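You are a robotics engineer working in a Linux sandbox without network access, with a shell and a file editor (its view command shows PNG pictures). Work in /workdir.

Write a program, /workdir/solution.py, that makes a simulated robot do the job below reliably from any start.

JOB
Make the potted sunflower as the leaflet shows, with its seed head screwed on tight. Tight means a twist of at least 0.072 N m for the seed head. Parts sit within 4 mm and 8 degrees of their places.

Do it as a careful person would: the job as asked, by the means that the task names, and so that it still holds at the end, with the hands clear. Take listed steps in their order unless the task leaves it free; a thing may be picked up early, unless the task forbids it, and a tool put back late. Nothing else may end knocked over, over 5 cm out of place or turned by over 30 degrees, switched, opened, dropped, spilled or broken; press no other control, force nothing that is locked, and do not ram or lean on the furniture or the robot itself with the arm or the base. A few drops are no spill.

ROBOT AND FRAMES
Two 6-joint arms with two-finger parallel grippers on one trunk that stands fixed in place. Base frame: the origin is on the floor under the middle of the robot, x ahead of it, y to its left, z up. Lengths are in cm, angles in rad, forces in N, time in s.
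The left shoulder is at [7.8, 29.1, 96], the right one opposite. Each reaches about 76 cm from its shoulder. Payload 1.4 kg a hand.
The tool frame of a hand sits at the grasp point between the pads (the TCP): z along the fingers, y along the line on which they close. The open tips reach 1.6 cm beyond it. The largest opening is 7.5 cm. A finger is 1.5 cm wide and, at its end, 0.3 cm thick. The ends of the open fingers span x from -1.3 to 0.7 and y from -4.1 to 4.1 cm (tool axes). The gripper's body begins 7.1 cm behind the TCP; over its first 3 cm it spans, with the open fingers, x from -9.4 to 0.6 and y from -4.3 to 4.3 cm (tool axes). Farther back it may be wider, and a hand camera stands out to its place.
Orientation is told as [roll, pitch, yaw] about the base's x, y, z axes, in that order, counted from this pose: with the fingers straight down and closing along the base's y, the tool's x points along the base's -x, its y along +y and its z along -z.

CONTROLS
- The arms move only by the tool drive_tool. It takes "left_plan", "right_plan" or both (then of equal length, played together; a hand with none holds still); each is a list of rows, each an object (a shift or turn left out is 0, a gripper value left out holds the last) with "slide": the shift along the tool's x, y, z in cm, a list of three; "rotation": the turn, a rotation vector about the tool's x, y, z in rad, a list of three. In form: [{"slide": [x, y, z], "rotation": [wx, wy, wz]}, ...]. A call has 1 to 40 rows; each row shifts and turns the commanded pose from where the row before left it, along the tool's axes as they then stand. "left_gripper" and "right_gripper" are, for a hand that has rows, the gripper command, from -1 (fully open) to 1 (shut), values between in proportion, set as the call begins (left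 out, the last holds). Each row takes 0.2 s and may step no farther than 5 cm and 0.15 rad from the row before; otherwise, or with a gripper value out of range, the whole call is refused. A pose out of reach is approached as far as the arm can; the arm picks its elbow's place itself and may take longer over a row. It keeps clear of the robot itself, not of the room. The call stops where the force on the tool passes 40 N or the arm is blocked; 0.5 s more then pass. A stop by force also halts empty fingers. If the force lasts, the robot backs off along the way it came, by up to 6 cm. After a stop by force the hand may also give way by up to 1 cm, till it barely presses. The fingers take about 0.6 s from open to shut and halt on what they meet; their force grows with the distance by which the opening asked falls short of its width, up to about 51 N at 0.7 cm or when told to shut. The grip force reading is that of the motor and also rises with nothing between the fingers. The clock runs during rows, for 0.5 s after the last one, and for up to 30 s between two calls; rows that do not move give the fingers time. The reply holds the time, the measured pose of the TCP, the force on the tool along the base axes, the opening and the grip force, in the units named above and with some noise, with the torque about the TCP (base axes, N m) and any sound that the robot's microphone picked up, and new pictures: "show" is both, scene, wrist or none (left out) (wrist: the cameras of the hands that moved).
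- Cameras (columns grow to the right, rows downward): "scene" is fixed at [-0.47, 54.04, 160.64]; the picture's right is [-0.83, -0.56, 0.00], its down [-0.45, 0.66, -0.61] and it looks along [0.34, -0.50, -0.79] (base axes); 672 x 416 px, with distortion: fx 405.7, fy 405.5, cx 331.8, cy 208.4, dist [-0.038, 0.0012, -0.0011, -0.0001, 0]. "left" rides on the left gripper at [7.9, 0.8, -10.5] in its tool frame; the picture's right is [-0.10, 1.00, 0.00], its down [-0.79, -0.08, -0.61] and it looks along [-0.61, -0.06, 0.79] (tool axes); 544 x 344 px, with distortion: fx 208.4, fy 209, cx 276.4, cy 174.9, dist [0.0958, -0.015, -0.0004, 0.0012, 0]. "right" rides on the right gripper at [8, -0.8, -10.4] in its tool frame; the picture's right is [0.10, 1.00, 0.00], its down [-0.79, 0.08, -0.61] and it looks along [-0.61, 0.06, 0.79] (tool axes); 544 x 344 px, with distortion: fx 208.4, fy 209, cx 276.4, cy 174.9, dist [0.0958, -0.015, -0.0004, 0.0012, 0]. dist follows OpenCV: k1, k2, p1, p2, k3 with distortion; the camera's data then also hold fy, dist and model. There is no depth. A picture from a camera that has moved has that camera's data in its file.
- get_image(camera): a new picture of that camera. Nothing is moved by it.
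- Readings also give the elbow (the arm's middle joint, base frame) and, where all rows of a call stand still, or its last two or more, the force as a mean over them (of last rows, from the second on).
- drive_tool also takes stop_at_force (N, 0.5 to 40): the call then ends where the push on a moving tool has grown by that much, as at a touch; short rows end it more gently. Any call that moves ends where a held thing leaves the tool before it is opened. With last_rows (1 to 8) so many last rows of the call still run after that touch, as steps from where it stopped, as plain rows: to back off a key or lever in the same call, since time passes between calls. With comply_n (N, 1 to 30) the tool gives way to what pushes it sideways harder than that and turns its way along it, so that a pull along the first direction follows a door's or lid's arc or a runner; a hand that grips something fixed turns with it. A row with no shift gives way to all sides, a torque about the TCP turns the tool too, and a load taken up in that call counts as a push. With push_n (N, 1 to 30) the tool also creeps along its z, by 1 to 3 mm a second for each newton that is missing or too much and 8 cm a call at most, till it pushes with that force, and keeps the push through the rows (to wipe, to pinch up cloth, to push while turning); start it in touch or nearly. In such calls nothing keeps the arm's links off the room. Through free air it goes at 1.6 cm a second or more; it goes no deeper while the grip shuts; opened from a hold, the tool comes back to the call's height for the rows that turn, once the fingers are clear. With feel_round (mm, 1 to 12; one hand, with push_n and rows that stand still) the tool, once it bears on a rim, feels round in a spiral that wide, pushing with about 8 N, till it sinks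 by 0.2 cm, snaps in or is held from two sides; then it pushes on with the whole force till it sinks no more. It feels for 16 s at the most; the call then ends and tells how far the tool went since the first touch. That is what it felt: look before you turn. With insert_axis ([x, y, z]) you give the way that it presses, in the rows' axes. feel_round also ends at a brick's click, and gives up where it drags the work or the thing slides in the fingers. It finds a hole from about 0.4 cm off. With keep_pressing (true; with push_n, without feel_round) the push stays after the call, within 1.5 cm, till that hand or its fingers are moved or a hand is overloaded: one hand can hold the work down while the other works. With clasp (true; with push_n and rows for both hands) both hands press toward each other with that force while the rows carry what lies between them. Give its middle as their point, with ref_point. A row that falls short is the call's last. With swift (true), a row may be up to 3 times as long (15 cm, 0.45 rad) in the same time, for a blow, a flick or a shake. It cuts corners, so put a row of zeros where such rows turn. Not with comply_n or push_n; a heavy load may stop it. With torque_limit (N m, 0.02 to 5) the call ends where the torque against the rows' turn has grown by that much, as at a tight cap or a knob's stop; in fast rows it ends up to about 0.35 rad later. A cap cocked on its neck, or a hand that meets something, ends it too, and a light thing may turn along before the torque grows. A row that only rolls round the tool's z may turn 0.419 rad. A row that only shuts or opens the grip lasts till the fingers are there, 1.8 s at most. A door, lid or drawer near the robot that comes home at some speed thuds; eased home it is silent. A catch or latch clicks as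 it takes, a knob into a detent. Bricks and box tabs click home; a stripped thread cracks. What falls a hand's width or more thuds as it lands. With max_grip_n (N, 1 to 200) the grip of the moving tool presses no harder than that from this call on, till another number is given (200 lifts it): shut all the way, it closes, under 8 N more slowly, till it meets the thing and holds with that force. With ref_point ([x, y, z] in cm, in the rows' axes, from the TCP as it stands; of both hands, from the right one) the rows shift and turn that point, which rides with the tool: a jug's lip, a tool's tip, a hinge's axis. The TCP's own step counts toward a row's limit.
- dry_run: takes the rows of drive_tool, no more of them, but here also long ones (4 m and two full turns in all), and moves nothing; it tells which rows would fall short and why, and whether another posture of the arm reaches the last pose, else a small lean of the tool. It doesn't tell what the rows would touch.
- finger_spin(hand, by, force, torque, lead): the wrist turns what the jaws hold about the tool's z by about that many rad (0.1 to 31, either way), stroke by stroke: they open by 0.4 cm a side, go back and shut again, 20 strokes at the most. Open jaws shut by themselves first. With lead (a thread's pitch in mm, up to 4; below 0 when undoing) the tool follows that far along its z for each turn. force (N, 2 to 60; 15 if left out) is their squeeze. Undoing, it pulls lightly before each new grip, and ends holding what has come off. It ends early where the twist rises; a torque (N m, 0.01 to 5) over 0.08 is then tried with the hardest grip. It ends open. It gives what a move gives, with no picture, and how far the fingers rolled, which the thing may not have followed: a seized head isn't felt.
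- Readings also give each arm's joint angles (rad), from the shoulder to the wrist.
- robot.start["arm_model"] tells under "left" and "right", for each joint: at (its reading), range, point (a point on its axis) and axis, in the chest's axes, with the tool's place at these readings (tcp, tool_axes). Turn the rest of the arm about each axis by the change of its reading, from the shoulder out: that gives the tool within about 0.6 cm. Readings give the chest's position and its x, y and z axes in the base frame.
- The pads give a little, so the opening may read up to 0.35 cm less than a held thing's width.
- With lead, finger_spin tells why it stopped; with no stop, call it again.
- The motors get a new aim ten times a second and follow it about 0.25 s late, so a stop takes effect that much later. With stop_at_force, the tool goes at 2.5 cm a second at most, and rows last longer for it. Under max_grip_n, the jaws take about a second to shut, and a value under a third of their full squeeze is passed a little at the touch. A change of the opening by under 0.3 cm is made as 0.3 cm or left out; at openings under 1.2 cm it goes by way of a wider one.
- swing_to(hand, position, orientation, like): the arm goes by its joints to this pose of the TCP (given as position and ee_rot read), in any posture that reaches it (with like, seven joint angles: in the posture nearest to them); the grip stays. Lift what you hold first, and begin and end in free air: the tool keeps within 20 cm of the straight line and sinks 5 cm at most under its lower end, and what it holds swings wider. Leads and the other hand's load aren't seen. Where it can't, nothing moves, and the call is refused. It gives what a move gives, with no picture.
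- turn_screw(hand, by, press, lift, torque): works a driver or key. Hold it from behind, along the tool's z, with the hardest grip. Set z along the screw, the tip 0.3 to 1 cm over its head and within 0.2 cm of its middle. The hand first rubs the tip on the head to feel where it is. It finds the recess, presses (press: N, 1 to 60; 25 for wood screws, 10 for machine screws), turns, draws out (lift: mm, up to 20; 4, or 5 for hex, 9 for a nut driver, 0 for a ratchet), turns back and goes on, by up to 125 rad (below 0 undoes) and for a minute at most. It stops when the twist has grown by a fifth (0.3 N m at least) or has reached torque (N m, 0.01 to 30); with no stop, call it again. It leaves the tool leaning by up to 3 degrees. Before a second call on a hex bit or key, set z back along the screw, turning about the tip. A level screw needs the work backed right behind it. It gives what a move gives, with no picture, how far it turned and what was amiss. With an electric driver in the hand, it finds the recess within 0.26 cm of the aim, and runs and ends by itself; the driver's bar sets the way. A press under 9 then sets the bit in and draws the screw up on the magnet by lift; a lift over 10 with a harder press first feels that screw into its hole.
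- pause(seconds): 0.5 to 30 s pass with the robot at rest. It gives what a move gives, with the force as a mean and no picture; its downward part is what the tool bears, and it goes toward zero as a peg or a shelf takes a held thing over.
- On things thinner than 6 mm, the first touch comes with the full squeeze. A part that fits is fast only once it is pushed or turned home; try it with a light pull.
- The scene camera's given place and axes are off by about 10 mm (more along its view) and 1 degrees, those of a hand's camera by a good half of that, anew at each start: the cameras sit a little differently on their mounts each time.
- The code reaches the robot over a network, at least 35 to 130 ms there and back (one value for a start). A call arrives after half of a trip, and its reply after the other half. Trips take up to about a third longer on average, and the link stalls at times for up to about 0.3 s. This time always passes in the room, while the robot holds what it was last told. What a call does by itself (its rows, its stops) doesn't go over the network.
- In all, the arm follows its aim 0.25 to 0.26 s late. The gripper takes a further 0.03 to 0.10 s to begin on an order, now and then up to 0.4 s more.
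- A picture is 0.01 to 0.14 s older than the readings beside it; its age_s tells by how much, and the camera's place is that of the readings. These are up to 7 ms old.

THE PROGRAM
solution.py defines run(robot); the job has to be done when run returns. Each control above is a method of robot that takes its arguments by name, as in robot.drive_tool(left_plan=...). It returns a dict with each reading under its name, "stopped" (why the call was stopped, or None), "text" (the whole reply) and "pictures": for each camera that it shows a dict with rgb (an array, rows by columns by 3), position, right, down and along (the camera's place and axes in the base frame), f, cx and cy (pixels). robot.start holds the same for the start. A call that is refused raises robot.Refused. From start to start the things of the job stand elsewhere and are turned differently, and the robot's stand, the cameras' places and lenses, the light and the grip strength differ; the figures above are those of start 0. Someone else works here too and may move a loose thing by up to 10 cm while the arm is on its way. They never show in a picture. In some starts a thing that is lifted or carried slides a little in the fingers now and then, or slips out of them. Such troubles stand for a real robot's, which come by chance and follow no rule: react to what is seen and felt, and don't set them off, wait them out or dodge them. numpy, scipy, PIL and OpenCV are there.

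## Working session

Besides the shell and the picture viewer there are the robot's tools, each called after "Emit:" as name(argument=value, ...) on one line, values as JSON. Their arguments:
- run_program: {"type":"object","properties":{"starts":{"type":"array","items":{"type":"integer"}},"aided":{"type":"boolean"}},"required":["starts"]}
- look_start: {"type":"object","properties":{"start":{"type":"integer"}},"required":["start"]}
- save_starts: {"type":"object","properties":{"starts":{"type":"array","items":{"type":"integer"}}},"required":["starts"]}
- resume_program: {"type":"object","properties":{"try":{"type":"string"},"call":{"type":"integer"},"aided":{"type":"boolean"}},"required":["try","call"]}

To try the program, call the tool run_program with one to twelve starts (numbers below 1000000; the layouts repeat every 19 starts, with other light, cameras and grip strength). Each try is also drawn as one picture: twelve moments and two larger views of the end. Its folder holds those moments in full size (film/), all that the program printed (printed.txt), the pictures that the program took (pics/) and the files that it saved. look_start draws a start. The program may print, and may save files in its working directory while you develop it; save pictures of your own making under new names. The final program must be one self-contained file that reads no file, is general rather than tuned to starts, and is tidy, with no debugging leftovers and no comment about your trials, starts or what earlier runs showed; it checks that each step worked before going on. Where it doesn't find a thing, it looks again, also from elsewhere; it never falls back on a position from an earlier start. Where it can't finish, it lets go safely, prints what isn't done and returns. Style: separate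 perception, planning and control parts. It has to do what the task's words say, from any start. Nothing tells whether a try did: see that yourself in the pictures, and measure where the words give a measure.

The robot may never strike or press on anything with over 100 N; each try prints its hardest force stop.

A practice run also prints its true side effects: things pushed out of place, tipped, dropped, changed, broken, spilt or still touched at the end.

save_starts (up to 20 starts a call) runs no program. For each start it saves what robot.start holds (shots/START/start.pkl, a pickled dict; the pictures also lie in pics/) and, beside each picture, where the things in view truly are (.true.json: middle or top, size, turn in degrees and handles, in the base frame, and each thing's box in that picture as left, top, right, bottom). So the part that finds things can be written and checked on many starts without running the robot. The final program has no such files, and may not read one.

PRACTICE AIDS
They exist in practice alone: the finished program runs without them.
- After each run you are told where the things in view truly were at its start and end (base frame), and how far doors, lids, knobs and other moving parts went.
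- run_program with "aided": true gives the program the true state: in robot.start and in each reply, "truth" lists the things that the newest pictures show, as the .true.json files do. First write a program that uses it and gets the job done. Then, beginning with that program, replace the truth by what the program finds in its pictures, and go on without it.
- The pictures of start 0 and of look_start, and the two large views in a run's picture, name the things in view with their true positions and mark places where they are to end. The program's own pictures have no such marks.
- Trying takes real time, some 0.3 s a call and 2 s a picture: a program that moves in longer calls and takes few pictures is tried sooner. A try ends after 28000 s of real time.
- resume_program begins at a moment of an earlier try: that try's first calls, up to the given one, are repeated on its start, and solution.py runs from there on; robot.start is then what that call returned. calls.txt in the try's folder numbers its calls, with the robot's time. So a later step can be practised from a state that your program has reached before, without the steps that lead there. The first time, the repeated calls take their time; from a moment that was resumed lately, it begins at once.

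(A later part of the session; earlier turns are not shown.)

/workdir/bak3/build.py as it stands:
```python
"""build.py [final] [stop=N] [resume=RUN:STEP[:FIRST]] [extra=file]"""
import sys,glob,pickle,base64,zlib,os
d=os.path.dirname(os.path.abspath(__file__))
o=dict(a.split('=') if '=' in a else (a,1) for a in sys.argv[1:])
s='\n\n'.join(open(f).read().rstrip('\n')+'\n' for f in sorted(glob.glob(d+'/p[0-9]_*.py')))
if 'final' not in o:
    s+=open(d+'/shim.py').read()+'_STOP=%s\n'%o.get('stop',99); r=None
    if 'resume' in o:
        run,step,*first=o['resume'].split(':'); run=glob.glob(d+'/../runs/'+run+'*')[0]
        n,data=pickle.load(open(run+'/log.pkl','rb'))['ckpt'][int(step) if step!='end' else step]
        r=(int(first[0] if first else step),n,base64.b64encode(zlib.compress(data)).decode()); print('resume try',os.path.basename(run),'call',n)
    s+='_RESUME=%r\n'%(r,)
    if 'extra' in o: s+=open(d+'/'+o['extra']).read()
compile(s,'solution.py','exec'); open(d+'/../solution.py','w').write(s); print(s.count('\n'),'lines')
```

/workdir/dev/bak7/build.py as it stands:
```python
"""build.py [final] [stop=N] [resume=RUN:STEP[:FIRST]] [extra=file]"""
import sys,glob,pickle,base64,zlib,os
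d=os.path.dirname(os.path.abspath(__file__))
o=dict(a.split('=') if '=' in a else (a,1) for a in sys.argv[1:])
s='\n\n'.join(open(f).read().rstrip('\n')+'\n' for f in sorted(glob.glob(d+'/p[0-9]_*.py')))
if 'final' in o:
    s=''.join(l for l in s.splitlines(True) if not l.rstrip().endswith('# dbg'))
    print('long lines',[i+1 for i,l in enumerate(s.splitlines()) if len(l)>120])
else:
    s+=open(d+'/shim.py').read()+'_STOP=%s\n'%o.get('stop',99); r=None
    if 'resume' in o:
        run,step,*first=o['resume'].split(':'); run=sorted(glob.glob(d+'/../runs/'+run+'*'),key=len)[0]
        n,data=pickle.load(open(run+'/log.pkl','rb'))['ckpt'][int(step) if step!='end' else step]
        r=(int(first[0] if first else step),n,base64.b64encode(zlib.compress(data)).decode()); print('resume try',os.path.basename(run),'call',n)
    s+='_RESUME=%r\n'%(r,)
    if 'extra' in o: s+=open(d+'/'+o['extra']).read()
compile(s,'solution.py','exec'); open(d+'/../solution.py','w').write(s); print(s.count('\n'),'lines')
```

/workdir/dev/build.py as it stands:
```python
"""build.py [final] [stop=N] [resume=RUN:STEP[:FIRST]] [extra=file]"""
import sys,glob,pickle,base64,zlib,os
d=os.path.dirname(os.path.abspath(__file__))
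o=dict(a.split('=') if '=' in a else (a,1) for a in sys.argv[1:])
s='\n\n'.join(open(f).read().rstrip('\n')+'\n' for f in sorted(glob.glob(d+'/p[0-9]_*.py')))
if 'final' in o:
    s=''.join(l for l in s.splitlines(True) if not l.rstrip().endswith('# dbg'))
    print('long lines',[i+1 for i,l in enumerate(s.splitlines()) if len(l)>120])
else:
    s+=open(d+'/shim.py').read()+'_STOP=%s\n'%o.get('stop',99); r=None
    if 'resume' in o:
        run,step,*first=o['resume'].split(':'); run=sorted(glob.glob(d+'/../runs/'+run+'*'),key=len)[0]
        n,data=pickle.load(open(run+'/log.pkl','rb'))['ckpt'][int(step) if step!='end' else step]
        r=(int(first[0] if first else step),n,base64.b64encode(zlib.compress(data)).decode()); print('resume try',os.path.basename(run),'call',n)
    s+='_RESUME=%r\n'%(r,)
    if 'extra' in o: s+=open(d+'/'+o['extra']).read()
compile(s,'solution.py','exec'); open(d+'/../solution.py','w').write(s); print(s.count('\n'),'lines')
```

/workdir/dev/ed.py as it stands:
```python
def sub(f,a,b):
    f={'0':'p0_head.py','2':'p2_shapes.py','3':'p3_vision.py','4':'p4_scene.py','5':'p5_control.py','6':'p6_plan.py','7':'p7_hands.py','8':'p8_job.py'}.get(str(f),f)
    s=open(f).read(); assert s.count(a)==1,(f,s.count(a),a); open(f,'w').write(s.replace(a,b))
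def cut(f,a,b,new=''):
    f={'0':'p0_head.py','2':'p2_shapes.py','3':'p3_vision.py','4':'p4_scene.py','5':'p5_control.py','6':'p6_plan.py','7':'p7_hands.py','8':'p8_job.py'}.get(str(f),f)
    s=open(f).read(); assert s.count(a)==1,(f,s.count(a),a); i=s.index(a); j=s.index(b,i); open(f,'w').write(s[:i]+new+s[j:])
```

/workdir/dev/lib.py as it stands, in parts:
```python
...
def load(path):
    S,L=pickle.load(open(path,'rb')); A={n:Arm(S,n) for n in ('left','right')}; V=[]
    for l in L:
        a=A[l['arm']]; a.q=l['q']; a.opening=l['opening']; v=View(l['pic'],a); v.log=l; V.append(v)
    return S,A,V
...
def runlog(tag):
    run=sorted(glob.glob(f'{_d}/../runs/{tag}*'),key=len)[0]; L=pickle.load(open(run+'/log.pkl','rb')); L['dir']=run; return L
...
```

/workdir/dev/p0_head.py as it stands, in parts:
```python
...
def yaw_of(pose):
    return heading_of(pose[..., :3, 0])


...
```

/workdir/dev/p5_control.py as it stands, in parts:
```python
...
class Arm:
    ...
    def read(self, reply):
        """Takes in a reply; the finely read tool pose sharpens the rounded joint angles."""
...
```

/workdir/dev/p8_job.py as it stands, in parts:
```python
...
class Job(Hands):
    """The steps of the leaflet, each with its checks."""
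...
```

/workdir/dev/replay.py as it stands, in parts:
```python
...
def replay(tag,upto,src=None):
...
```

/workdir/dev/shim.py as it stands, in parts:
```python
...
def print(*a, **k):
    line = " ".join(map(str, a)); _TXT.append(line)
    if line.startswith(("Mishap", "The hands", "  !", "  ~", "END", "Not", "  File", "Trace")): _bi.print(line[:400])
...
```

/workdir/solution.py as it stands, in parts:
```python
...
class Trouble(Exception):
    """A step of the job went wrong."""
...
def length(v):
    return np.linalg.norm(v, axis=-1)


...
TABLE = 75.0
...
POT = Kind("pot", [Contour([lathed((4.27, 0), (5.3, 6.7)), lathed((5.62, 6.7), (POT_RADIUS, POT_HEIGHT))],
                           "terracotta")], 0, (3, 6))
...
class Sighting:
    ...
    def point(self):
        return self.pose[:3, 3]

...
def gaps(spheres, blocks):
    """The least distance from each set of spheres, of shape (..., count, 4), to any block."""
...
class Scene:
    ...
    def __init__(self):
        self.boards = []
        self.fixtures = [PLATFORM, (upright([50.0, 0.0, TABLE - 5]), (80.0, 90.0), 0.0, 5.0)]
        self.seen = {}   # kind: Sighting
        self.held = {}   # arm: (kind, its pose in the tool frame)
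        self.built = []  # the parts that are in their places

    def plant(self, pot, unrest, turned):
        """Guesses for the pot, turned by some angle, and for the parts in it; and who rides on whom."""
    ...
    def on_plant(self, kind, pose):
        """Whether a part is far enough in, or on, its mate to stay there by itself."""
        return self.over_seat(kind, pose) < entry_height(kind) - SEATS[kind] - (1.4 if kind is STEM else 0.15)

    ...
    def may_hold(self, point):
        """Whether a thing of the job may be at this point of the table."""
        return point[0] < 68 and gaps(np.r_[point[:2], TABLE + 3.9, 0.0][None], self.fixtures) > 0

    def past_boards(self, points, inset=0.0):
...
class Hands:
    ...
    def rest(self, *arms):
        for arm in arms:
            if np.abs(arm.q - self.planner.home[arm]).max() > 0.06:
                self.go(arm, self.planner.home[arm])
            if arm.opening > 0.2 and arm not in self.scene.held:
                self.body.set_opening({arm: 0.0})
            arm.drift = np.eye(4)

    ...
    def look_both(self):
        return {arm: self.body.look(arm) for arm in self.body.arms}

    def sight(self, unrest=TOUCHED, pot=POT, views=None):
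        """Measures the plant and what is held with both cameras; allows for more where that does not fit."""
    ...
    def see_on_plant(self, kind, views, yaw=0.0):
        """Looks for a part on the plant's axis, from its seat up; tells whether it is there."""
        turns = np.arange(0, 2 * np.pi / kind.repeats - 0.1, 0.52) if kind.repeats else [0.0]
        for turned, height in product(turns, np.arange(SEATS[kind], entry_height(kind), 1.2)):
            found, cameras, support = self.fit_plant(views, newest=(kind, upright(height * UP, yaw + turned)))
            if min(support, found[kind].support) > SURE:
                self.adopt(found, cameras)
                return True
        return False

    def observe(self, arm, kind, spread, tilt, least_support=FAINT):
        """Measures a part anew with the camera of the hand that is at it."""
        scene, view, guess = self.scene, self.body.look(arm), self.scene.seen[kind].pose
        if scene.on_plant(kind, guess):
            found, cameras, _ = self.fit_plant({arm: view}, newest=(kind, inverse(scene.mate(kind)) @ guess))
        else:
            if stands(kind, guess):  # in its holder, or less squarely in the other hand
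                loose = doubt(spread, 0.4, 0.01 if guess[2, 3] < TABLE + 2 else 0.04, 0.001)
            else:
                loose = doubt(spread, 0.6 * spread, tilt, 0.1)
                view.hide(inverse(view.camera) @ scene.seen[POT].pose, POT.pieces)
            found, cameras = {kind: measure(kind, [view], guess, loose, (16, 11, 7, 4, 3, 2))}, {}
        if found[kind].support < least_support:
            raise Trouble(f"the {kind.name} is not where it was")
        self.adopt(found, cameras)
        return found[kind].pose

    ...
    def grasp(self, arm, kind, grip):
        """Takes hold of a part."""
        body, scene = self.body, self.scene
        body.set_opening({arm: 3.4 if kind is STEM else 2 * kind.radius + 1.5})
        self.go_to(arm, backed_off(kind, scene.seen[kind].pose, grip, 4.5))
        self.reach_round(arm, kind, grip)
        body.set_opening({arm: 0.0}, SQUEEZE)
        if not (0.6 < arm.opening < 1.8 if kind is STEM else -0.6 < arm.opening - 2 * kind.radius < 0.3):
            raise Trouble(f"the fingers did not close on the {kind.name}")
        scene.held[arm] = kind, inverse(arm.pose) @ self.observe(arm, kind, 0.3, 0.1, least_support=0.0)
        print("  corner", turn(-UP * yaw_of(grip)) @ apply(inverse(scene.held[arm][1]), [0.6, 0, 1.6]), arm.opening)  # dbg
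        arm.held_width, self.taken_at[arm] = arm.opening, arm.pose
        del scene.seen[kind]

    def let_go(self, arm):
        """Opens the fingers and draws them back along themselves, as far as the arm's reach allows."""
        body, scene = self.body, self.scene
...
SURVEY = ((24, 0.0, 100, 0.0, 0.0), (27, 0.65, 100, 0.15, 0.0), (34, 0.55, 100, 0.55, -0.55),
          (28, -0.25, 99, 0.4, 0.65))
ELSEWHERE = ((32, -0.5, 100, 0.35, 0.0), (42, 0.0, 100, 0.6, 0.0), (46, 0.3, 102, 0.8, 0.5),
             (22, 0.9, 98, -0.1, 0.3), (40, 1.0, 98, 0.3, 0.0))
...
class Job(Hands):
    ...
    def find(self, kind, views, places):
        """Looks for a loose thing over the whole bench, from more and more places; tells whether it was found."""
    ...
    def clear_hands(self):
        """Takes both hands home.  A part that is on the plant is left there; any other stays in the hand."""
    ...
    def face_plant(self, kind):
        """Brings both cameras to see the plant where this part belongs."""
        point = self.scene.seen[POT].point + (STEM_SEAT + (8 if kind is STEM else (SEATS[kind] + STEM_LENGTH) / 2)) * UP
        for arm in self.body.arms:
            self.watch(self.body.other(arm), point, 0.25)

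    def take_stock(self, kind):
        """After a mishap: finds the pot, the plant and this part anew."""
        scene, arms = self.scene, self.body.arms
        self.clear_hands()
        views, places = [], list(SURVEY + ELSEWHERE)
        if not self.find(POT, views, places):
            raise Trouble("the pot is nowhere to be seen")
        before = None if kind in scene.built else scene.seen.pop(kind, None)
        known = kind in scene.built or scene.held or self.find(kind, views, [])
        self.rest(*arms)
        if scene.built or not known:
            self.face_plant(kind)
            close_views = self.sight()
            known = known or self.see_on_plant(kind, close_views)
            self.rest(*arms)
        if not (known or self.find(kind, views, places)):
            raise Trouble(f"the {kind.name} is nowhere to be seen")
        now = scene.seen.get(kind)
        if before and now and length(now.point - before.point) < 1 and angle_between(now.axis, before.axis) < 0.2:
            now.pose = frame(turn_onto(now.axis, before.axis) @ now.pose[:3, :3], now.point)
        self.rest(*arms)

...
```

Emit:
run_program(starts=[311,312,313,314,315,316,317,318], aided=true)

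```text
start 311: the program ran to its end; ended at 1016 s after 558 calls; force stops 0; side effects: none; picture: runs/047_start311/film.png
truly, at the start (base frame, cm): plaster-filled flower pot middle [61.1, 2.6, 79.4], turned -83.0 degrees; sunflower stem middle [50.9, -36.4, 85.6], turned -99.0 degrees; leaf pair middle [38.7, -37.1, 76.9], turned -126.0 degrees; calyx middle [56.9, 14.0, 76.4], turned 93.0 degrees; large petal ring middle [47.6, 38.4, 76.6], turned 96.0 degrees; small petal ring middle [45.7, -13.9, 76.6], turned -109.0 degrees; seed head middle [38.9, 11.3, 76.6], turned -100.0 degrees; petal board middle [48.3, 25.5, 75.7], turned -90.0 degrees; stem board middle [47.9, -26.8, 76.7], turned -99.0 degrees; glue gun plug middle [35.8, -55.0, 60.0], turned -90.0 degrees
truly, at the end (base frame, cm): plaster-filled flower pot middle [43.4, -0.1, 79.4], turned -85.0 degrees; sunflower stem middle [43.4, -0.1, 90.4], turned -85.0 degrees; leaf pair middle [43.5, -0.1, 90.2], turned -89.0 degrees; calyx middle [43.4, -0.2, 95.7], turned 16.0 degrees; large petal ring middle [43.4, -0.2, 97.1], turned -31.0 degrees; small petal ring middle [43.4, -0.2, 98.6], turned -64.0 degrees; seed head middle [43.4, -0.1, 100.2], turned -130.0 degrees; stem board middle [47.9, -26.8, 76.7], turned -99.0 degrees; petal board middle [48.3, 25.5, 75.7], turned -90.0 degrees
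  ! 94 stopped in row 14 (right hand): the held thing left the tool; the commanded pose is now the measured one []
  ~ 94 heard: thud
Mishap: a part slipped out of the right hand.
  ! TEST DROP calyx 176 3 [56.33 13.22 81.29]
Mishap: a part slipped out of the left hand.
  ! TEST DROP large petal ring 256 2 [47.13 39.08 81.77]
Mishap: a part slipped out of the left hand.
END ['step 8 done: call 558 clock [1016.4] cpu 0'] ['tight [0.17 0.24] 0.04 0.06540608122032054']

start 312: the program ran to its end; ended at 1079 s after 642 calls; force stops 0; side effects: none; picture: runs/047_start312/film.png
truly, at the start (base frame, cm): plaster-filled flower pot middle [44.8, -4.4, 79.4], turned -100.0 degrees; sunflower stem middle [37.8, -36.5, 85.6], turned -90.0 degrees; leaf pair middle [36.7, -42.2, 76.5], turned -178.0 degrees; calyx middle [38.0, 7.7, 76.4], turned 165.0 degrees; large petal ring middle [23.9, 31.2, 76.6], turned 72.0 degrees; small petal ring middle [42.0, -22.2, 76.6], turned 112.0 degrees; seed head middle [26.4, 14.8, 76.7], turned 140.0 degrees; petal board middle [31.1, 20.3, 75.7], turned -90.0 degrees; stem board middle [33.3, -27.5, 76.7], turned -90.0 degrees; sunflower leaflet middle [63.1, -5.2, 87.0], turned -89.0 degrees; green floral tape roll middle [51.0, 34.5, 75.6], turned -90.0 degrees
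truly, at the end (base frame, cm): plaster-filled flower pot middle [34.7, -6.3, 79.4], turned -102.0 degrees; sunflower stem middle [34.7, -6.3, 90.4], turned -105.0 degrees; leaf pair middle [34.7, -6.3, 90.2], turned -127.0 degrees; calyx middle [34.7, -6.3, 95.7], turned 126.0 degrees; large petal ring middle [34.7, -6.2, 97.1], turned -38.0 degrees; small petal ring middle [34.7, -6.3, 98.6], turned 139.0 degrees; seed head middle [34.7, -6.3, 100.2], turned 61.0 degrees; stem board middle [33.3, -27.5, 76.7], turned -90.0 degrees; petal board middle [31.1, 20.3, 75.7], turned -90.0 degrees
  ! TEST DROP large petal ring 275 3 [38.11 28.7  81.98]
Mishap: a part slipped out of the left hand.
  ! TEST DROP seed head 399 2 [25.89 15.27 81.46]
Mishap: a part slipped out of the right hand.
END ['step 8 done: call 642 clock [1079.0] cpu 0'] ['tight [0.14 0.16] 0.03 -0.027053757047124094']

start 313: the program ran to its end; ended at 1130 s after 624 calls; force stops 0; side effects: none; picture: runs/047_start313/film.png
truly, at the start (base frame, cm): plaster-filled flower pot middle [49.3, 4.6, 79.4], turned 92.0 degrees; sunflower stem middle [48.5, -28.8, 85.6], turned -102.0 degrees; leaf pair middle [47.8, -22.5, 76.9], turned -18.0 degrees; calyx middle [50.5, 24.5, 76.4], turned -179.0 degrees; large petal ring middle [35.7, 34.7, 76.6], turned 161.0 degrees; small petal ring middle [40.0, -10.5, 76.6], turned 129.0 degrees; seed head middle [39.0, 16.2, 75.9], turned 145.0 degrees; petal board middle [43.7, 32.1, 75.7], turned -95.0 degrees; stem board middle [45.9, -19.1, 76.7], turned -102.0 degrees; glue gun plug middle [30.8, -50.0, 60.0], turned -90.0 degrees
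truly, at the end (base frame, cm): plaster-filled flower pot middle [39.6, 3.4, 79.4], turned 95.0 degrees; sunflower stem middle [39.6, 3.4, 90.4], turned -87.0 degrees; leaf pair middle [39.5, 3.3, 90.2], turned 15.0 degrees; large petal ring middle [39.5, 3.4, 97.1], turned 119.0 degrees; small petal ring middle [39.5, 3.4, 98.6], turned -175.0 degrees; seed head middle [39.6, 3.4, 100.2], turned 135.0 degrees; petal board middle [43.7, 32.1, 75.7], turned -95.0 degrees; stem board middle [45.9, -19.1, 76.7], turned -102.0 degrees
  ! TEST DROP leaf pair 88 2 [ 48.22 -21.4   80.94]
Mishap: a part slipped out of the right hand.
  ! TEST DROP calyx 178 2 [50.54 23.29 82.05]
Mishap: a part slipped out of the left hand.
Mishap: the seed head is not where it was.
  ! TEST DROP seed head 403 2 [32.57 15.02 82.03]
Mishap: a part slipped out of the left hand.
END ['step 8 done: call 624 clock [1129.7] cpu 0'] ['tight [0.09 0.23] 0.03 -0.008993692905800543']

start 314: the program ran to its end; ended at 1212 s after 699 calls; force stops 0; side effects: none; picture: runs/047_start314/film.png
truly, at the start (base frame, cm): plaster-filled flower pot middle [53.6, -1.7, 79.4], turned 105.0 degrees; sunflower stem middle [54.0, -38.9, 85.6], turned -74.0 degrees; leaf pair middle [51.2, -31.5, 76.9], turned -130.0 degrees; calyx middle [47.8, 12.0, 76.4], turned -90.0 degrees; large petal ring middle [39.6, 35.3, 76.4], turned 116.0 degrees; small petal ring middle [54.2, -17.6, 76.4], turned -79.0 degrees; seed head middle [40.2, 13.8, 76.7], turned -22.0 degrees; petal board middle [43.3, 20.5, 75.7], turned -90.0 degrees; stem board middle [47.2, -31.5, 76.7], turned -74.0 degrees; glue gun plug middle [30.8, -60.0, 60.0], turned -90.0 degrees; green floral tape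 roll middle [61.0, 34.5, 75.6], turned -90.0 degrees
truly, at the end (base frame, cm): plaster-filled flower pot middle [40.6, -2.4, 79.4], turned 103.0 degrees; sunflower stem middle [40.6, -2.4, 90.4], turned 10.0 degrees; leaf pair middle [40.6, -2.4, 90.2], turned -100.0 degrees; calyx middle [40.6, -2.4, 95.7], turned -100.0 degrees; large petal ring middle [40.6, -2.4, 97.1], turned 67.0 degrees; small petal ring middle [40.6, -2.4, 98.6], turned 0.0 degrees; seed head middle [40.6, -2.4, 100.2], turned -75.0 degrees; petal board middle [43.3, 20.5, 75.7], turned -90.0 degrees; stem board middle [47.2, -31.5, 76.7], turned -74.0 degrees; spare glue stick middle [57.5, 47.0, 75.3], turned -86.0 degrees; green floral tape roll middle [61.0, 34.5, 75.6], turned -90.0 degrees
  ! TEST DROP leaf pair 86 1 [ 50.59 -31.53  80.77]
Mishap: a part slipped out of the right hand.
  ! TEST DROP calyx 182 2 [48.03 12.34 81.79]
Mishap: a part slipped out of the left hand.
  ! TEST DROP small petal ring 365 2 [ 52.71 -17.84  79.95]
Mishap: a part slipped out of the right hand.
Mishap: the small petal ring could not be carried to its seat as it was held.
  ! TEST DROP seed head 481 1 [40.52 14.11 81.  ]
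Mishap: a part slipped out of the left hand.
END ['step 8 done: call 699 clock [1212.4] cpu 0'] ['tight [0.05 0.1  0.2 ] 0.04 0.011215589686674576']

start 315: the program ran to its end; ended at 1026 s after 561 calls; force stops 0; side effects: none; picture: runs/047_start315/film.png
truly, at the start (base frame, cm): plaster-filled flower pot middle [45.6, -9.8, 79.4], turned -93.0 degrees; sunflower stem middle [35.0, -47.5, 85.6], turned -93.0 degrees; leaf pair middle [23.5, -44.5, 76.9], turned -178.0 degrees; calyx middle [37.1, 2.5, 76.4], turned 42.0 degrees; large petal ring middle [27.2, 22.6, 76.6], turned -75.0 degrees; small petal ring middle [31.2, -34.2, 76.6], turned 73.0 degrees; seed head middle [40.6, 19.8, 76.7], turned 57.0 degrees; petal board middle [33.2, 14.2, 75.7], turned -87.0 degrees; stem board middle [31.0, -38.2, 76.7], turned -93.0 degrees; sunflower leaflet middle [63.9, -9.8, 87.0], turned -84.0 degrees; green floral tape roll middle [51.0, 29.5, 75.6], turned -90.0 degrees
truly, at the end (base frame, cm): plaster-filled flower pot middle [34.8, -7.9, 79.4], turned -98.0 degrees; sunflower stem middle [34.8, -7.9, 90.4], turned -11.0 degrees; leaf pair middle [34.8, -7.8, 90.2], turned -37.0 degrees; calyx middle [34.9, -7.8, 95.7], turned 53.0 degrees; large petal ring middle [34.8, -7.8, 97.1], turned -66.0 degrees; small petal ring middle [34.8, -7.8, 98.6], turned 159.0 degrees; seed head middle [34.8, -7.9, 100.2], turned -15.0 degrees; stem board middle [31.0, -38.2, 76.7], turned -93.0 degrees; petal board middle [33.2, 14.1, 75.7], turned -87.0 degrees
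  ! TEST DROP leaf pair 88 2 [ 25.22 -44.17  81.66]
Mishap: a part slipped out of the right hand.
  ! TEST DROP calyx 180 1 [37.15  3.43 81.25]
Mishap: a part slipped out of the left hand.
  ! TEST DROP large petal ring 272 4 [28.99 21.87 83.36]
Mishap: a part slipped out of the left hand.
END ['step 8 done: call 561 clock [1025.9] cpu 0'] ['tight [0.1 0.2] 0.03 -0.06411522111610779']

start 316: the program ran to its end; ended at 950 s after 559 calls; force stops 0; side effects: none; picture: runs/047_start316/film.png
truly, at the start (base frame, cm): plaster-filled flower pot middle [49.2, 3.8, 79.4], turned 4.0 degrees; sunflower stem middle [46.1, -33.2, 85.6], turned -84.0 degrees; leaf pair middle [27.5, -27.6, 76.1], turned -101.0 degrees; calyx middle [29.0, 29.9, 76.4], turned 92.0 degrees; large petal ring middle [41.8, 38.9, 76.6], turned 83.0 degrees; small petal ring middle [45.3, -23.8, 76.6], turned -69.0 degrees; seed head middle [27.5, 20.0, 76.7], turned -47.0 degrees; petal board middle [37.5, 25.9, 75.7], turned -91.0 degrees; stem board middle [40.8, -24.7, 76.7], turned -84.0 degrees; green floral tape roll middle [56.0, 39.5, 75.6], turned -90.0 degrees; spare glue stick middle [52.5, 52.0, 75.3], turned -86.0 degrees
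truly, at the end (base frame, cm): plaster-filled flower pot middle [40.6, 0.9, 79.4], turned 2.0 degrees; sunflower stem middle [40.6, 0.9, 90.4], turned -1.0 degrees; leaf pair middle [40.6, 1.0, 90.2], turned -131.0 degrees; calyx middle [40.6, 0.9, 95.7], turned -99.0 degrees; large petal ring middle [40.6, 0.9, 97.1], turned 153.0 degrees; small petal ring middle [40.5, 0.9, 98.6], turned -161.0 degrees; seed head middle [40.6, 0.9, 100.2], turned -63.0 degrees; petal board middle [37.5, 25.9, 75.7], turned -91.0 degrees; stem board middle [40.8, -24.7, 76.7], turned -84.0 degrees; green floral tape roll middle [56.0, 39.5, 75.6], turned -90.0 degrees
truly, parts that move: desk lamp switch slides from 0 (shut) to 2 (open) mm: -0 at the start, -0 to -0 on the way, -0 at the end
  ! TEST DROP calyx 162 3 [30.68 29.24 82.54]
Mishap: a part slipped out of the left hand.
  ! TEST DROP seed head 354 1 [39.51 36.   81.64]
Mishap: a part slipped out of the left hand.
END ['step 8 done: call 559 clock [949.8] cpu 0'] ['tight [0.06 0.06 0.19 0.27] 0.04 0.05182433223766125']

start 317: the program ran to its end; ended at 853 s after 522 calls; force stops 0; side effects: none; picture: runs/047_start317/film.png
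truly, at the start (base frame, cm): plaster-filled flower pot middle [54.0, 11.6, 79.4], turned 51.0 degrees; sunflower stem middle [51.4, -20.6, 85.6], turned -90.0 degrees; leaf pair middle [40.4, -24.7, 76.9], turned -171.0 degrees; calyx middle [33.8, 25.6, 76.1], turned 148.0 degrees; large petal ring middle [36.7, 50.3, 76.6], turned 122.0 degrees; small petal ring middle [52.2, -10.7, 76.6], turned -35.0 degrees; seed head middle [35.5, 37.6, 76.7], turned -160.0 degrees; stem board middle [46.9, -11.6, 76.7], turned -90.0 degrees; petal board middle [42.3, 39.0, 75.7], turned -81.0 degrees; glue gun plug middle [30.8, -45.0, 60.0], turned -90.0 degrees; tan rubber band middle [70.1, -40.1, 75.1]; white stamen bunch middle [74.9, -37.7, 75.7], turned -90.0 degrees; green stem wire middle [73.9, -43.1, 75.1], turned -90.0 degrees; glue gun cord middle [48.7, -53.6, 55.7]; large lilac petal middle [81.2, -40.7, 76.6], turned -91.0 degrees; green floral tape roll middle [61.0, 49.5, 75.6], turned -90.0 degrees
truly, at the end (base frame, cm): plaster-filled flower pot middle [39.1, 9.5, 79.4], turned 51.0 degrees; sunflower stem middle [39.1, 9.6, 90.4], turned -42.0 degrees; leaf pair middle [39.1, 9.6, 90.2], turned -136.0 degrees; large petal ring middle [39.1, 9.5, 97.1], turned 52.0 degrees; small petal ring middle [39.0, 9.5, 98.6], turned 2.0 degrees; seed head middle [39.1, 9.6, 100.2], turned 121.0 degrees; petal board middle [42.4, 38.9, 75.7], turned -81.0 degrees; stem board middle [46.9, -11.6, 76.7], turned -90.0 degrees; glue gun plug middle [30.8, -45.0, 60.0], turned -90.0 degrees
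  ! TEST DROP large petal ring 229 4 [38.68 47.76 82.15]
Mishap: a part slipped out of the left hand.
END ['step 8 done: call 522 clock [852.9] cpu 0'] ['tight [0.11 0.22] 0.03 0.08752451789959892']

start 318: the program ran to its end; ended at 1170 s after 708 calls; force stops 0; side effects: none; picture: runs/047_start318/film.png
truly, at the start (base frame, cm): plaster-filled flower pot middle [53.8, 1.4, 79.4], turned 87.0 degrees; sunflower stem middle [51.8, -33.0, 85.6], turned -114.0 degrees; leaf pair middle [46.7, -16.1, 76.9], turned 61.0 degrees; calyx middle [54.8, 16.8, 76.4], turned 55.0 degrees; large petal ring middle [43.0, 38.5, 76.6], turned -118.0 degrees; small petal ring middle [57.2, -22.1, 76.6], turned -39.0 degrees; seed head middle [39.8, 19.8, 76.7], turned -142.0 degrees; stem board middle [51.4, -23.0, 76.7], turned -114.0 degrees; petal board middle [48.8, 28.5, 75.7], turned -96.0 degrees; glue gun plug middle [35.8, -55.0, 60.0], turned -90.0 degrees
truly, at the end (base frame, cm): plaster-filled flower pot middle [45.5, 0.5, 79.4], turned 89.0 degrees; sunflower stem middle [45.5, 0.6, 90.4], turned -94.0 degrees; leaf pair middle [45.5, 0.6, 90.2], turned 73.0 degrees; calyx middle [45.4, 0.6, 95.7], turned -114.0 degrees; large petal ring middle [45.4, 0.6, 97.1], turned 56.0 degrees; small petal ring middle [45.4, 0.6, 98.6], turned 41.0 degrees; seed head middle [45.5, 0.6, 100.2], turned 167.0 degrees; petal board middle [48.8, 28.5, 75.7], turned -96.0 degrees; stem board middle [51.4, -23.0, 76.7], turned -114.0 degrees
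  ! TEST DROP calyx 194 1 [54.94 16.55 79.97]
Mishap: a part slipped out of the left hand.
  ! TEST DROP small petal ring 354 2 [ 56.85 -22.39  80.88]
Mishap: a part slipped out of the right hand.
  ! TEST DROP seed head 461 2 [40.57 19.39 82.45]
Mishap: a part slipped out of the left hand.
END ['step 8 done: call 708 clock [1170.4] cpu 0'] ['tight [0.11 0.2 ] 0.04 0.02925324776194671']
```

```bash
cd /workdir/dev; python3 - <<'E'
import pickle,glob
for r in sorted(glob.glob('/workdir/runs/047_*')):
    L=pickle.load(open(r+'/log.pkl','rb')); t=L['views'][-1]['truth']
    print(r[-3:],{k[:5]:(v.get('tilt'),v['centre'][2]) for k,v in t.items() if k in ('sunflower stem','leaf pair','calyx','large petal ring','small petal ring','seed head')}, 'max tilt seen',{k[:5]:max((e['truth'].get(k,{}).get('tilt') or 0) for e in L['views']) for k in ('leaf pair','calyx','large petal ring','small petal ring','seed head')})
E
cat > x_alarm.py <<'E'
_seated=Job.seated; _ALARM={}
def _seated2(self,kind):
    r=_seated(self,kind)
    if r and kind not in self.scene.built:
        _ALARM[kind]=_ALARM.get(kind,0)+1
        if _ALARM[kind]<=2: print('  ! TEST ALARM',kind.name,self.body.robot.n); return False
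    return r
Job.seated=_seated2
E
mkdir -p bak10; cp p*.py bak10/; python3 build.py extra=x_alarm.py
```

```text
311 {'sunfl': (0, 90.4), 'leaf ': (0, 90.2), 'calyx': (0, 95.7), 'large': (0, 97.1), 'small': (0, 98.6), 'seed ': (0, 100.2)} max tilt seen {'leaf ': 3, 'calyx': 4, 'large': 5, 'small': 3, 'seed ': 19}
312 {'sunfl': (0, 90.4), 'leaf ': (0, 90.2), 'calyx': (0, 95.7), 'large': (0, 97.1), 'small': (0, 98.6), 'seed ': (0, 100.2)} max tilt seen {'leaf ': 25, 'calyx': 6, 'large': 6, 'small': 5, 'seed ': 9}
313 {'sunfl': (0, 90.4), 'leaf ': (0, 90.2), 'calyx': (0, 95.7), 'large': (0, 97.1), 'small': (0, 98.6), 'seed ': (0, 100.2)} max tilt seen {'leaf ': 3, 'calyx': 3, 'large': 3, 'small': 3, 'seed ': 3}
314 {'sunfl': (0, 90.4), 'leaf ': (0, 90.2), 'calyx': (0, 95.7), 'large': (0, 97.1), 'small': (0, 98.6), 'seed ': (0, 100.2)} max tilt seen {'leaf ': 3, 'calyx': 18, 'large': 13, 'small': 23, 'seed ': 3}
315 {'sunfl': (0, 90.4), 'leaf ': (0, 90.2), 'calyx': (0, 95.7), 'large': (0, 97.1), 'small': (0, 98.6), 'seed ': (0, 100.2)} max tilt seen {'leaf ': 4, 'calyx': 4, 'large': 6, 'small': 4, 'seed ': 3}
316 {'sunfl': (0, 90.4), 'leaf ': (0, 90.2), 'calyx': (0, 95.7), 'large': (0, 97.1), 'small': (0, 98.6), 'seed ': (0, 100.2)} max tilt seen {'leaf ': 4, 'calyx': 7, 'large': 4, 'small': 3, 'seed ': 24}
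317 {'sunfl': (0, 90.4), 'leaf ': (0, 90.2), 'calyx': (0, 95.7), 'large': (0, 97.1), 'small': (0, 98.6), 'seed ': (0, 100.2)} max tilt seen {'leaf ': 2, 'calyx': 17, 'large': 4, 'small': 3, 'seed ': 3}
318 {'sunfl': (0, 90.4), 'leaf ': (0, 90.2), 'calyx': (0, 95.7), 'large': (0, 97.1), 'small': (0, 98.6), 'seed ': (0, 100.2)} max tilt seen {'leaf ': 4, 'calyx': 3, 'large': 2, 'small': 3, 'seed ': 1}
2276 lines
```

Emit:
run_program(starts=[319,320,321], aided=true)

```text
start 319: the program ran to its end; ended at 1448 s after 833 calls; force stops 0; side effects: none; picture: runs/048_start319/film.png
truly, at the start (base frame, cm): plaster-filled flower pot middle [51.1, -3.2, 79.4], turned -54.0 degrees; sunflower stem middle [40.3, -41.4, 85.6], turned -95.0 degrees; leaf pair middle [29.1, -42.5, 76.9], turned 164.0 degrees; calyx middle [45.3, 11.9, 76.4], turned -112.0 degrees; large petal ring middle [35.4, 34.4, 76.5], turned 147.0 degrees; small petal ring middle [45.0, -29.0, 76.6], turned 100.0 degrees; seed head middle [34.5, 8.2, 76.7], turned -46.0 degrees; petal board middle [37.3, 20.2, 75.7], turned -89.0 degrees; stem board middle [36.7, -32.1, 76.7], turned -95.0 degrees; green floral tape roll middle [56.0, 34.5, 75.6], turned -90.0 degrees; glue gun plug middle [25.8, -60.0, 60.0], turned -90.0 degrees
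truly, at the end (base frame, cm): plaster-filled flower pot middle [35.1, -6.2, 79.4], turned -61.0 degrees; sunflower stem middle [35.1, -6.2, 90.4], turned -63.0 degrees; leaf pair middle [35.0, -6.2, 90.2], turned -89.0 degrees; calyx middle [35.1, -6.2, 95.7], turned -127.0 degrees; large petal ring middle [35.1, -6.2, 97.1], turned 73.0 degrees; small petal ring middle [35.1, -6.2, 98.6], turned 137.0 degrees; seed head middle [35.1, -6.2, 100.2], turned -81.0 degrees; stem board middle [36.7, -32.1, 76.7], turned -95.0 degrees; petal board middle [37.3, 20.2, 75.7], turned -89.0 degrees; green floral tape roll middle [56.0, 34.5, 75.6], turned -90.0 degrees; spare glue stick middle [52.5, 47.0, 75.3], turned -86.0 degrees; pliers middle [59.8, 44.8, 75.8], turned -80.0 degrees
  ! TEST ALARM stem 87
Mishap: the stem is not seen on its seat.
  ! TEST ALARM stem 106
  ! TEST ALARM leaf pair 176
Mishap: the leaf pair is not seen on its seat.
  ! TEST ALARM leaf pair 198
Mishap: the fingers could not be brought round the leaf pair.
  ! TEST ALARM calyx 309
Mishap: the calyx is not seen on its seat.
  ! TEST ALARM calyx 328
  ! TEST ALARM large petal ring 408
Mishap: the large petal ring is not seen on its seat.
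  ! TEST ALARM large petal ring 427
Mishap: the small petal ring is not where it was.
  ! 489 stopped in row 9 (right hand): the held thing left the tool; the commanded pose is now the measured one []
  ~ 489 heard: thud
Mishap: a part slipped out of the right hand.
  ! TEST ALARM small petal ring 575
Mishap: the small petal ring is not seen on its seat.
  ! TEST ALARM small petal ring 594
  ! TEST ALARM seed head 662
Mishap: the seed head is not seen on its seat.
  ! TEST ALARM seed head 681
END ['step 8 done: call 833 clock [1448.3] cpu 0'] ['tight [0.1  0.27] 0.04 0.03275570679213402']

start 320: the program ran to its end; ended at 1622 s after 859 calls; force stops 0; side effects: none; picture: runs/048_start320/film.png
truly, at the start (base frame, cm): plaster-filled flower pot middle [44.3, -3.9, 79.4], turned -163.0 degrees; sunflower stem middle [46.7, -36.8, 85.6], turned -84.0 degrees; leaf pair middle [38.9, -37.6, 76.9], turned 111.0 degrees; calyx middle [34.0, 11.6, 76.4], turned -174.0 degrees; large petal ring middle [34.7, 33.5, 76.6], turned -91.0 degrees; small petal ring middle [37.7, -21.4, 76.6], turned -177.0 degrees; seed head middle [27.5, 23.3, 76.7], turned 103.0 degrees; petal board middle [36.7, 19.7, 75.7], turned -85.0 degrees; stem board middle [41.3, -28.3, 76.7], turned -84.0 degrees; sunflower leaflet middle [68.1, -4.4, 87.0], turned -84.0 degrees; green floral tape roll middle [56.0, 34.5, 75.6], turned -90.0 degrees
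truly, at the end (base frame, cm): plaster-filled flower pot middle [37.5, -3.7, 79.4], turned -166.0 degrees; sunflower stem middle [37.6, -3.7, 90.4], turned -77.0 degrees; leaf pair middle [37.5, -3.7, 90.2], turned 163.0 degrees; calyx middle [37.5, -3.7, 95.7], turned 158.0 degrees; large petal ring middle [37.5, -3.7, 97.1], turned -157.0 degrees; small petal ring middle [37.5, -3.7, 98.6], turned -161.0 degrees; seed head middle [37.6, -3.7, 100.2], turned 100.0 degrees; stem board middle [41.3, -28.3, 76.7], turned -84.0 degrees; petal board middle [36.7, 19.7, 75.7], turned -85.0 degrees; green floral tape roll middle [56.0, 34.5, 75.6], turned -90.0 degrees; spare glue stick middle [52.5, 47.0, 75.3], turned -86.0 degrees; pliers middle [59.8, 44.8, 75.8], turned -80.0 degrees
  ! TEST ALARM stem 71
Mishap: the stem is not seen on its seat.
  ! TEST ALARM stem 93
  ! TEST ALARM leaf pair 177
Mishap: the leaf pair is not seen on its seat.
  ! TEST ALARM leaf pair 199
Mishap: the fingers could not be brought round the leaf pair.
  ! TEST ALARM calyx 299
Mishap: the calyx is not seen on its seat.
  ! TEST ALARM calyx 318
  ! TEST ALARM large petal ring 397
Mishap: the large petal ring is not seen on its seat.
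Mishap: the large petal ring is nowhere to be seen.
Mishap: the large petal ring is nowhere to be seen.
Mishap: the large petal ring is nowhere to be seen.
  ! TEST ALARM large petal ring 542
  ! TEST ALARM small petal ring 608
Mishap: the small petal ring is not seen on its seat.
  ! TEST ALARM small petal ring 627
  ! TEST ALARM seed head 699
Mishap: the seed head is not seen on its seat.
  ! TEST ALARM seed head 718
END ['step 8 done: call 859 clock [1622.2] cpu 0'] ['tight [0.01 0.04 0.09 0.2 ] 0.03 0.0773482836456516']

start 321: the program ran to its end; ended at 1593 s after 822 calls; force stops 0; side effects: none; picture: runs/048_start321/film.png
truly, at the start (base frame, cm): plaster-filled flower pot middle [61.9, 6.1, 79.4], turned 27.0 degrees; sunflower stem middle [52.6, -31.6, 85.6], turned -86.0 degrees; leaf pair middle [39.9, -31.3, 76.9], turned -102.0 degrees; calyx middle [37.8, 32.7, 76.2], turned 50.0 degrees; large petal ring middle [51.7, 38.1, 76.7], turned -164.0 degrees; small petal ring middle [53.3, -20.3, 76.6], turned 89.0 degrees; seed head middle [55.1, 22.7, 76.7], turned -17.0 degrees; stem board middle [47.5, -23.0, 76.7], turned -86.0 degrees; petal board middle [47.7, 29.6, 75.7], turned -93.0 degrees; glue gun plug middle [35.8, -50.0, 60.0], turned -90.0 degrees
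truly, at the end (base frame, cm): plaster-filled flower pot middle [42.5, -0.3, 79.4], turned 27.0 degrees; sunflower stem middle [42.4, -0.2, 90.4], turned -66.0 degrees; leaf pair middle [42.5, -0.3, 90.2], turned -74.0 degrees; calyx middle [42.4, -0.3, 95.7], turned -49.0 degrees; large petal ring middle [42.4, -0.3, 97.1], turned 140.0 degrees; small petal ring middle [42.4, -0.3, 98.6], turned 104.0 degrees; seed head middle [42.4, -0.2, 100.5], turned -88.0 degrees; petal board middle [47.7, 29.6, 75.7], turned -93.0 degrees; stem board middle [47.5, -22.9, 76.7], turned -86.0 degrees
  ! TEST ALARM stem 81
Mishap: the stem is not seen on its seat.
  ! TEST ALARM stem 100
  ! TEST ALARM leaf pair 168
Mishap: the leaf pair is not seen on its seat.
  ! TEST ALARM leaf pair 190
Mishap: the fingers could not be brought round the leaf pair.
  ! TEST ALARM calyx 287
Mishap: the calyx is not seen on its seat.
  ! TEST ALARM calyx 306
Mishap: the calyx is not where it was.
  ! TEST ALARM large petal ring 389
Mishap: the large petal ring is not seen on its seat.
  ! TEST ALARM large petal ring 408
  ! TEST ALARM small petal ring 500
Mishap: the small petal ring is not seen on its seat.
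  ! TEST ALARM small petal ring 519
  ! TEST ALARM seed head 603
Mishap: the seed head is not seen on its seat.
Mishap: the seed head is not where it was.
Mishap: the seed head is not where it was.
Mishap: the seed head is not where it was.
Mishap: the seed head is not where it was.
Mishap: the seed head is not where it was.
Mishap: the seed head is not where it was.
Mishap: the seed head is not where it was.
Mishap: the seed head is not where it was.
Mishap: the seed head is not where it was.
END <run_path>.Trouble: it kept going wrong with the seed head ['olution.py", line 2255, in run', 'ion.py", line 2148, in persist']
END ['step 5 done: call 542 clock [972.6] cpu 15'] []
```

```bash
cd /workdir/dev; grep -A14 "ALARM seed head" ../runs/048_start321/out.txt | cut -c1-100 | head -30; echo; grep -A16 "ALARM large" ../runs/048_start320/out.txt | cut -c1-100 | head -24; echo; grep -A24 "ALARM leaf pair 19" ../runs/048_start320/out.txt | cut -c1-100; echo; grep -h -A9 "TEST DROP seed" ../runs/047*/out.txt | grep "search seed" | awk '{print $NF}' | tr '\n' ' '; python3 - <<'E'
exec(open('/workdir/dev/lib.py').read())
L=runlog('048_start320')
for f in L['fits']:
    if len(f['views'])==2 and 390<f['at']<545 and 'LARGE_RING' in f['found']: print(f['at'],round(f['found']['LARGE_RING'][2],2),f['things']['LARGE_RING'][0][2,3].round(1),round(yaw_of(f['found']['LARGE_RING'][0]),2),end=' | ')
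E
```

```text
  ! TEST ALARM seed head 603
Mishap: the seed head is not seen on its seat.
search pot [42.  -0.7 74.8] 0.01 0.85
search seed head [ 19.9 -27.7  75.5] 0.59 0.68
search seed head [ 19.9 -28.4  75. ] 0.57 0.72
search seed head [ 19.9 -27.9  75.3] 0.6 0.7
search seed head [ 20.  -27.9  75.3] 0.57 0.78
aside seed head right -inf 1.4064855813509052 [ 40.93 -19.76  75.8 ] [0. 0. 1.]
Mishap: the seed head is not where it was.
search pot [42.  -0.7 74.9] 0.01 0.84
search seed head [ 19.1 -27.5  75.7] 0.52 0.66
search seed head [ 19.2 -28.   75.2] 0.56 0.68
search seed head [ 19.3 -27.4  75.6] 0.57 0.61
search seed head [ 19.6 -27.8  75.4] 0.57 0.73
search seed head [ 19.8 -27.8  75.4] 0.5 0.68

  ! TEST ALARM large petal ring 397
Mishap: the large petal ring is not seen on its seat.
search pot [37.5 -3.7 74.9] 0.01 0.81
  wide 414 0.45 0.23
Mishap: the large petal ring is nowhere to be seen.
search pot [37.5 -3.9 74.9] 0.01 0.8
  wide 456 0.47 0.27
Mishap: the large petal ring is nowhere to be seen.
search pot [37.5 -3.7 74.9] 0.01 0.78
  wide 498 0.48 0.31
Mishap: the large petal ring is nowhere to be seen.
search pot [37.5 -3.9 74.9] 0.01 0.8
  wide 540 0.46 0.31
check large petal ring 0.09 0.007
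  ! TEST ALARM large petal ring 542
take large petal ring right 6.4 0.5
line 545 [-0.07 -0.7 ] 4.45 [ 0.   -0.01 -0.  ]
line 547 [ 0.35 -0.11] 1.45 [ 0. -0.  0.]
line 550 [ 0.33 -0.09] 0.68 [ 0.01 -0.02 -0.  ]
line 553 [-0.05  0.04] 0.68 [0.02 0.   0.01]
  pick 4 [-0.04  0.01  0.18] [0.1 0.  0.5]
  corner [ 0.26 -0.01  1.45] 2.43
check large petal ring 0.04 0.011
step 4 done: call 567 clock [1095.5] cpu 28

  ! TEST ALARM leaf pair 199
take leaf pair right 6.4 0.5
line 202 [ 0.22 -0.  ] 3.96 [-0.02 -0.02  0.01]
line 204 [ 0.22 -0.13] 1.77 [-0.02  0.01 -0.01]
line bears 207 [ 0.23 -0.66  1.7 ] [-2.  -1.2  5.2]
line 209 [-0.23 -0.65] 2.29 [-0.02  0.04 -0.01]
line 211 [-0.   -0.53] 1.7 [-0.01  0.03  0.01]
line 213 [ 0.17 -0.32] 1.72 [ 0.   -0.   -0.01]
line bears 216 [ 0.32 -0.35  1.74] [-1.7 -2.4  6.5]
line 218 [0.18 0.07] 1.96 [-0.   -0.04 -0.01]
line bears 221 [-0.   -0.4   1.83] [-1.5 -1.3  5.8]
line 223 [0.07 0.03] 2.34 [ 0.   -0.07 -0.01]
line bears 226 [-0.07 -0.47  2.02] [-1.5 -1.8  6.5]
line 228 [-0.09 -0.03] 2.37 [ 0.03 -0.11 -0.  ]
line bears 231 [-0.03 -0.35  1.98] [-1.3 -1.3  6.4]
line 233 [0.3 0.3] 2.61 [ 0.07 -0.15 -0.01]
Mishap: the fingers could not be brought round the leaf pair.
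search pot [37.5 -3.9 74.9] 0.01 0.8
  wide 253 0.51 0.52
check leaf pair 0.12 0.034
step 2 done: call 255 clock [457.1] cpu 11
take calyx right 6.1 0.5
line 258 [1.26 1.19] 4.79 [-0.03 -0.02 -0.  ]
line 260 [ 0.09 -0.18] 1.49 [0.   0.01 0.  ]
line 262 [ 0.11 -0.14] 1.07 [ 0.02  0.01 -0.  ]

0.85 0.58 0.58 0.61 0.59 0.58 0.56 0.89 0.37 0.37 0.31 0.35 0.31 0.34 0.97 0.94 0.52 0.55 0.31 0.81 0.62 0.56 0.57 0.47 0.48 0.66 391 0.84 99.2 -1.12 | 397 0.86 96.3 -1.12 | 414 0.58 96.3 0.42 | 414 0.44 97.5 0.44 | 414 0.04 98.7 0.23 | 414 0.0 99.9 0.22 | 456 0.61 96.3 0.43 | 456 0.19 97.5 0.08 | 456 0.03 98.7 0.32 | 456 0.0 99.9 0.22 | 498 0.54 96.3 0.42 | 498 0.29 97.5 -0.0 | 498 0.03 98.7 0.31 | 498 0.0 99.9 0.22 | 540 0.6 96.3 0.43 | 540 0.8 97.5 -0.07 | 
```

```bash
cd /workdir/dev; cat > /tmp/e54.py <<'E'
import sys; sys.path.insert(0,'/workdir/dev')
from ed import *
cut(8,'''    def take_stock(self, kind):''','''        now = scene.seen.get(kind)''','''    def review_plant(self, kind, sought):
        """Measures the plant anew from close by; tells whether this part, if it is sought, is on it."""
        self.face_plant(kind)
        views = self.look_both()
        found = sought and self.see_on_plant(kind, views)
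        if not found:
            self.sight(views=views)
            found = sought and self.see_on_plant(kind, views)
        self.rest(*self.body.arms)
        return found

    def take_stock(self, kind):
        """After a mishap: finds the pot, the plant and this part anew."""
        scene, arms = self.scene, self.body.arms
        self.clear_hands()
        views, places = [], list(SURVEY + ELSEWHERE)
        if not self.find(POT, views, places):
            raise Trouble("the pot is nowhere to be seen")
        before = None if kind in scene.built else scene.seen.pop(kind, None)
        was_on_plant = before and scene.on_plant(kind, before.pose)
        known = kind in scene.built or scene.held or not was_on_plant and self.find(kind, views, [])
        self.rest(*arms)
        if scene.built or not known:
            known = self.review_plant(kind, sought=not known) or known
        if not (known or self.find(kind, views, places)):
            scene.empty_spots.clear()
            raise Trouble(f"the {kind.name} is nowhere to be seen")
''')
sub(6,'''        self.built = []  # the parts that are in their places
''','''        self.built = []  # the parts that are in their places
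        self.empty_spots = []  # where a hand has looked in vain for the part that it is to take
''')
sub(6,'''        """Whether a thing of the job may be at this point of the table."""
        return point[0] < 68 and gaps(np.r_[point[:2], TABLE + 3.9, 0.0][None], self.fixtures) > 0
''','''        """Whether a thing of the job may be at this point of the table; not where it was twice sought in vain."""
        in_vain = sum(length((point - spot)[:2]) < 3 for spot in self.empty_spots)
        return in_vain < 2 and point[0] < 68 and gaps(np.r_[point[:2], TABLE + 3.9, 0.0][None], self.fixtures) > 0
''')
sub(7,'''        if found[kind].support < least_support:
''','''        if found[kind].support < least_support:
            scene.empty_spots += [] if cameras else [guess[:3, 3]]
''')
sub(7,'''        del scene.seen[kind]

    def let_go''','''        del scene.seen[kind]
        scene.empty_spots.clear()

    def let_go''')
sub(7,'''        turns = np.arange(0, 2 * np.pi / kind.repeats - 0.1, 0.52) if kind.repeats else [0.0]
''','''        period = 2 * np.pi / kind.repeats if kind.repeats else 0.2
        turns = np.arange(0, period - 0.11, min(period / 2, 0.52))
''')
E
python3 /tmp/e54.py; python3 build.py extra=x_alarm.py; nproc; cat > /tmp/rp.py <<'E'
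import sys; sys.path.insert(0,'/workdir/dev')
from replay import *
try: G,job,sent=replay(sys.argv[1],int(sys.argv[2]),'/workdir/solution.py')
except AssertionError as e: print('diverged',e)
G=sys.modules['sol'].__dict__
print('\n'.join(l[:120] for l in G['_TXT'][-8:])); print(G['_JOB'][0].body.robot.n,[(f['at'],{k:round(v[2],2) for k,v in f['found'].items()}) for f in G['_LOG']['fits'][-3:]])
E
time python3 /tmp/rp.py 048_start320 417 2>&1 | tail -12
```

```text
2291 lines
2
Traceback (most recent call last):
  File "solution.py", line 2270, in run
    t = _time.process_time(); step()
        
END AssertionError: (159, 'get_image', 'drive_tool') ['"solution.py", line 2215, in g', 'lay.py", line 19, in get_image'
Traceback (most recent call last):
  File "solution.py", line 2270, in run
    t = _time.process_time(); step()
        
END stand_down failed
END ['step 1 done: call 111 clock [230.6] cpu 8'] []
161 [(145, {'POT': np.float64(0.95), 'STEM': np.float64(0.88), 'LEAVES': np.float64(0.77)}), (148, {'POT': np.float64(0.86), 'STEM': np.float64(0.91), 'LEAVES': np.float64(0.77)}), (155, {'POT': np.float64(0.85), 'STEM': np.float64(0.9), 'LEAVES': np.float64(0.77)})]
real	0m19.599s
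user	0m20.693s
sys	0m0.302s
```

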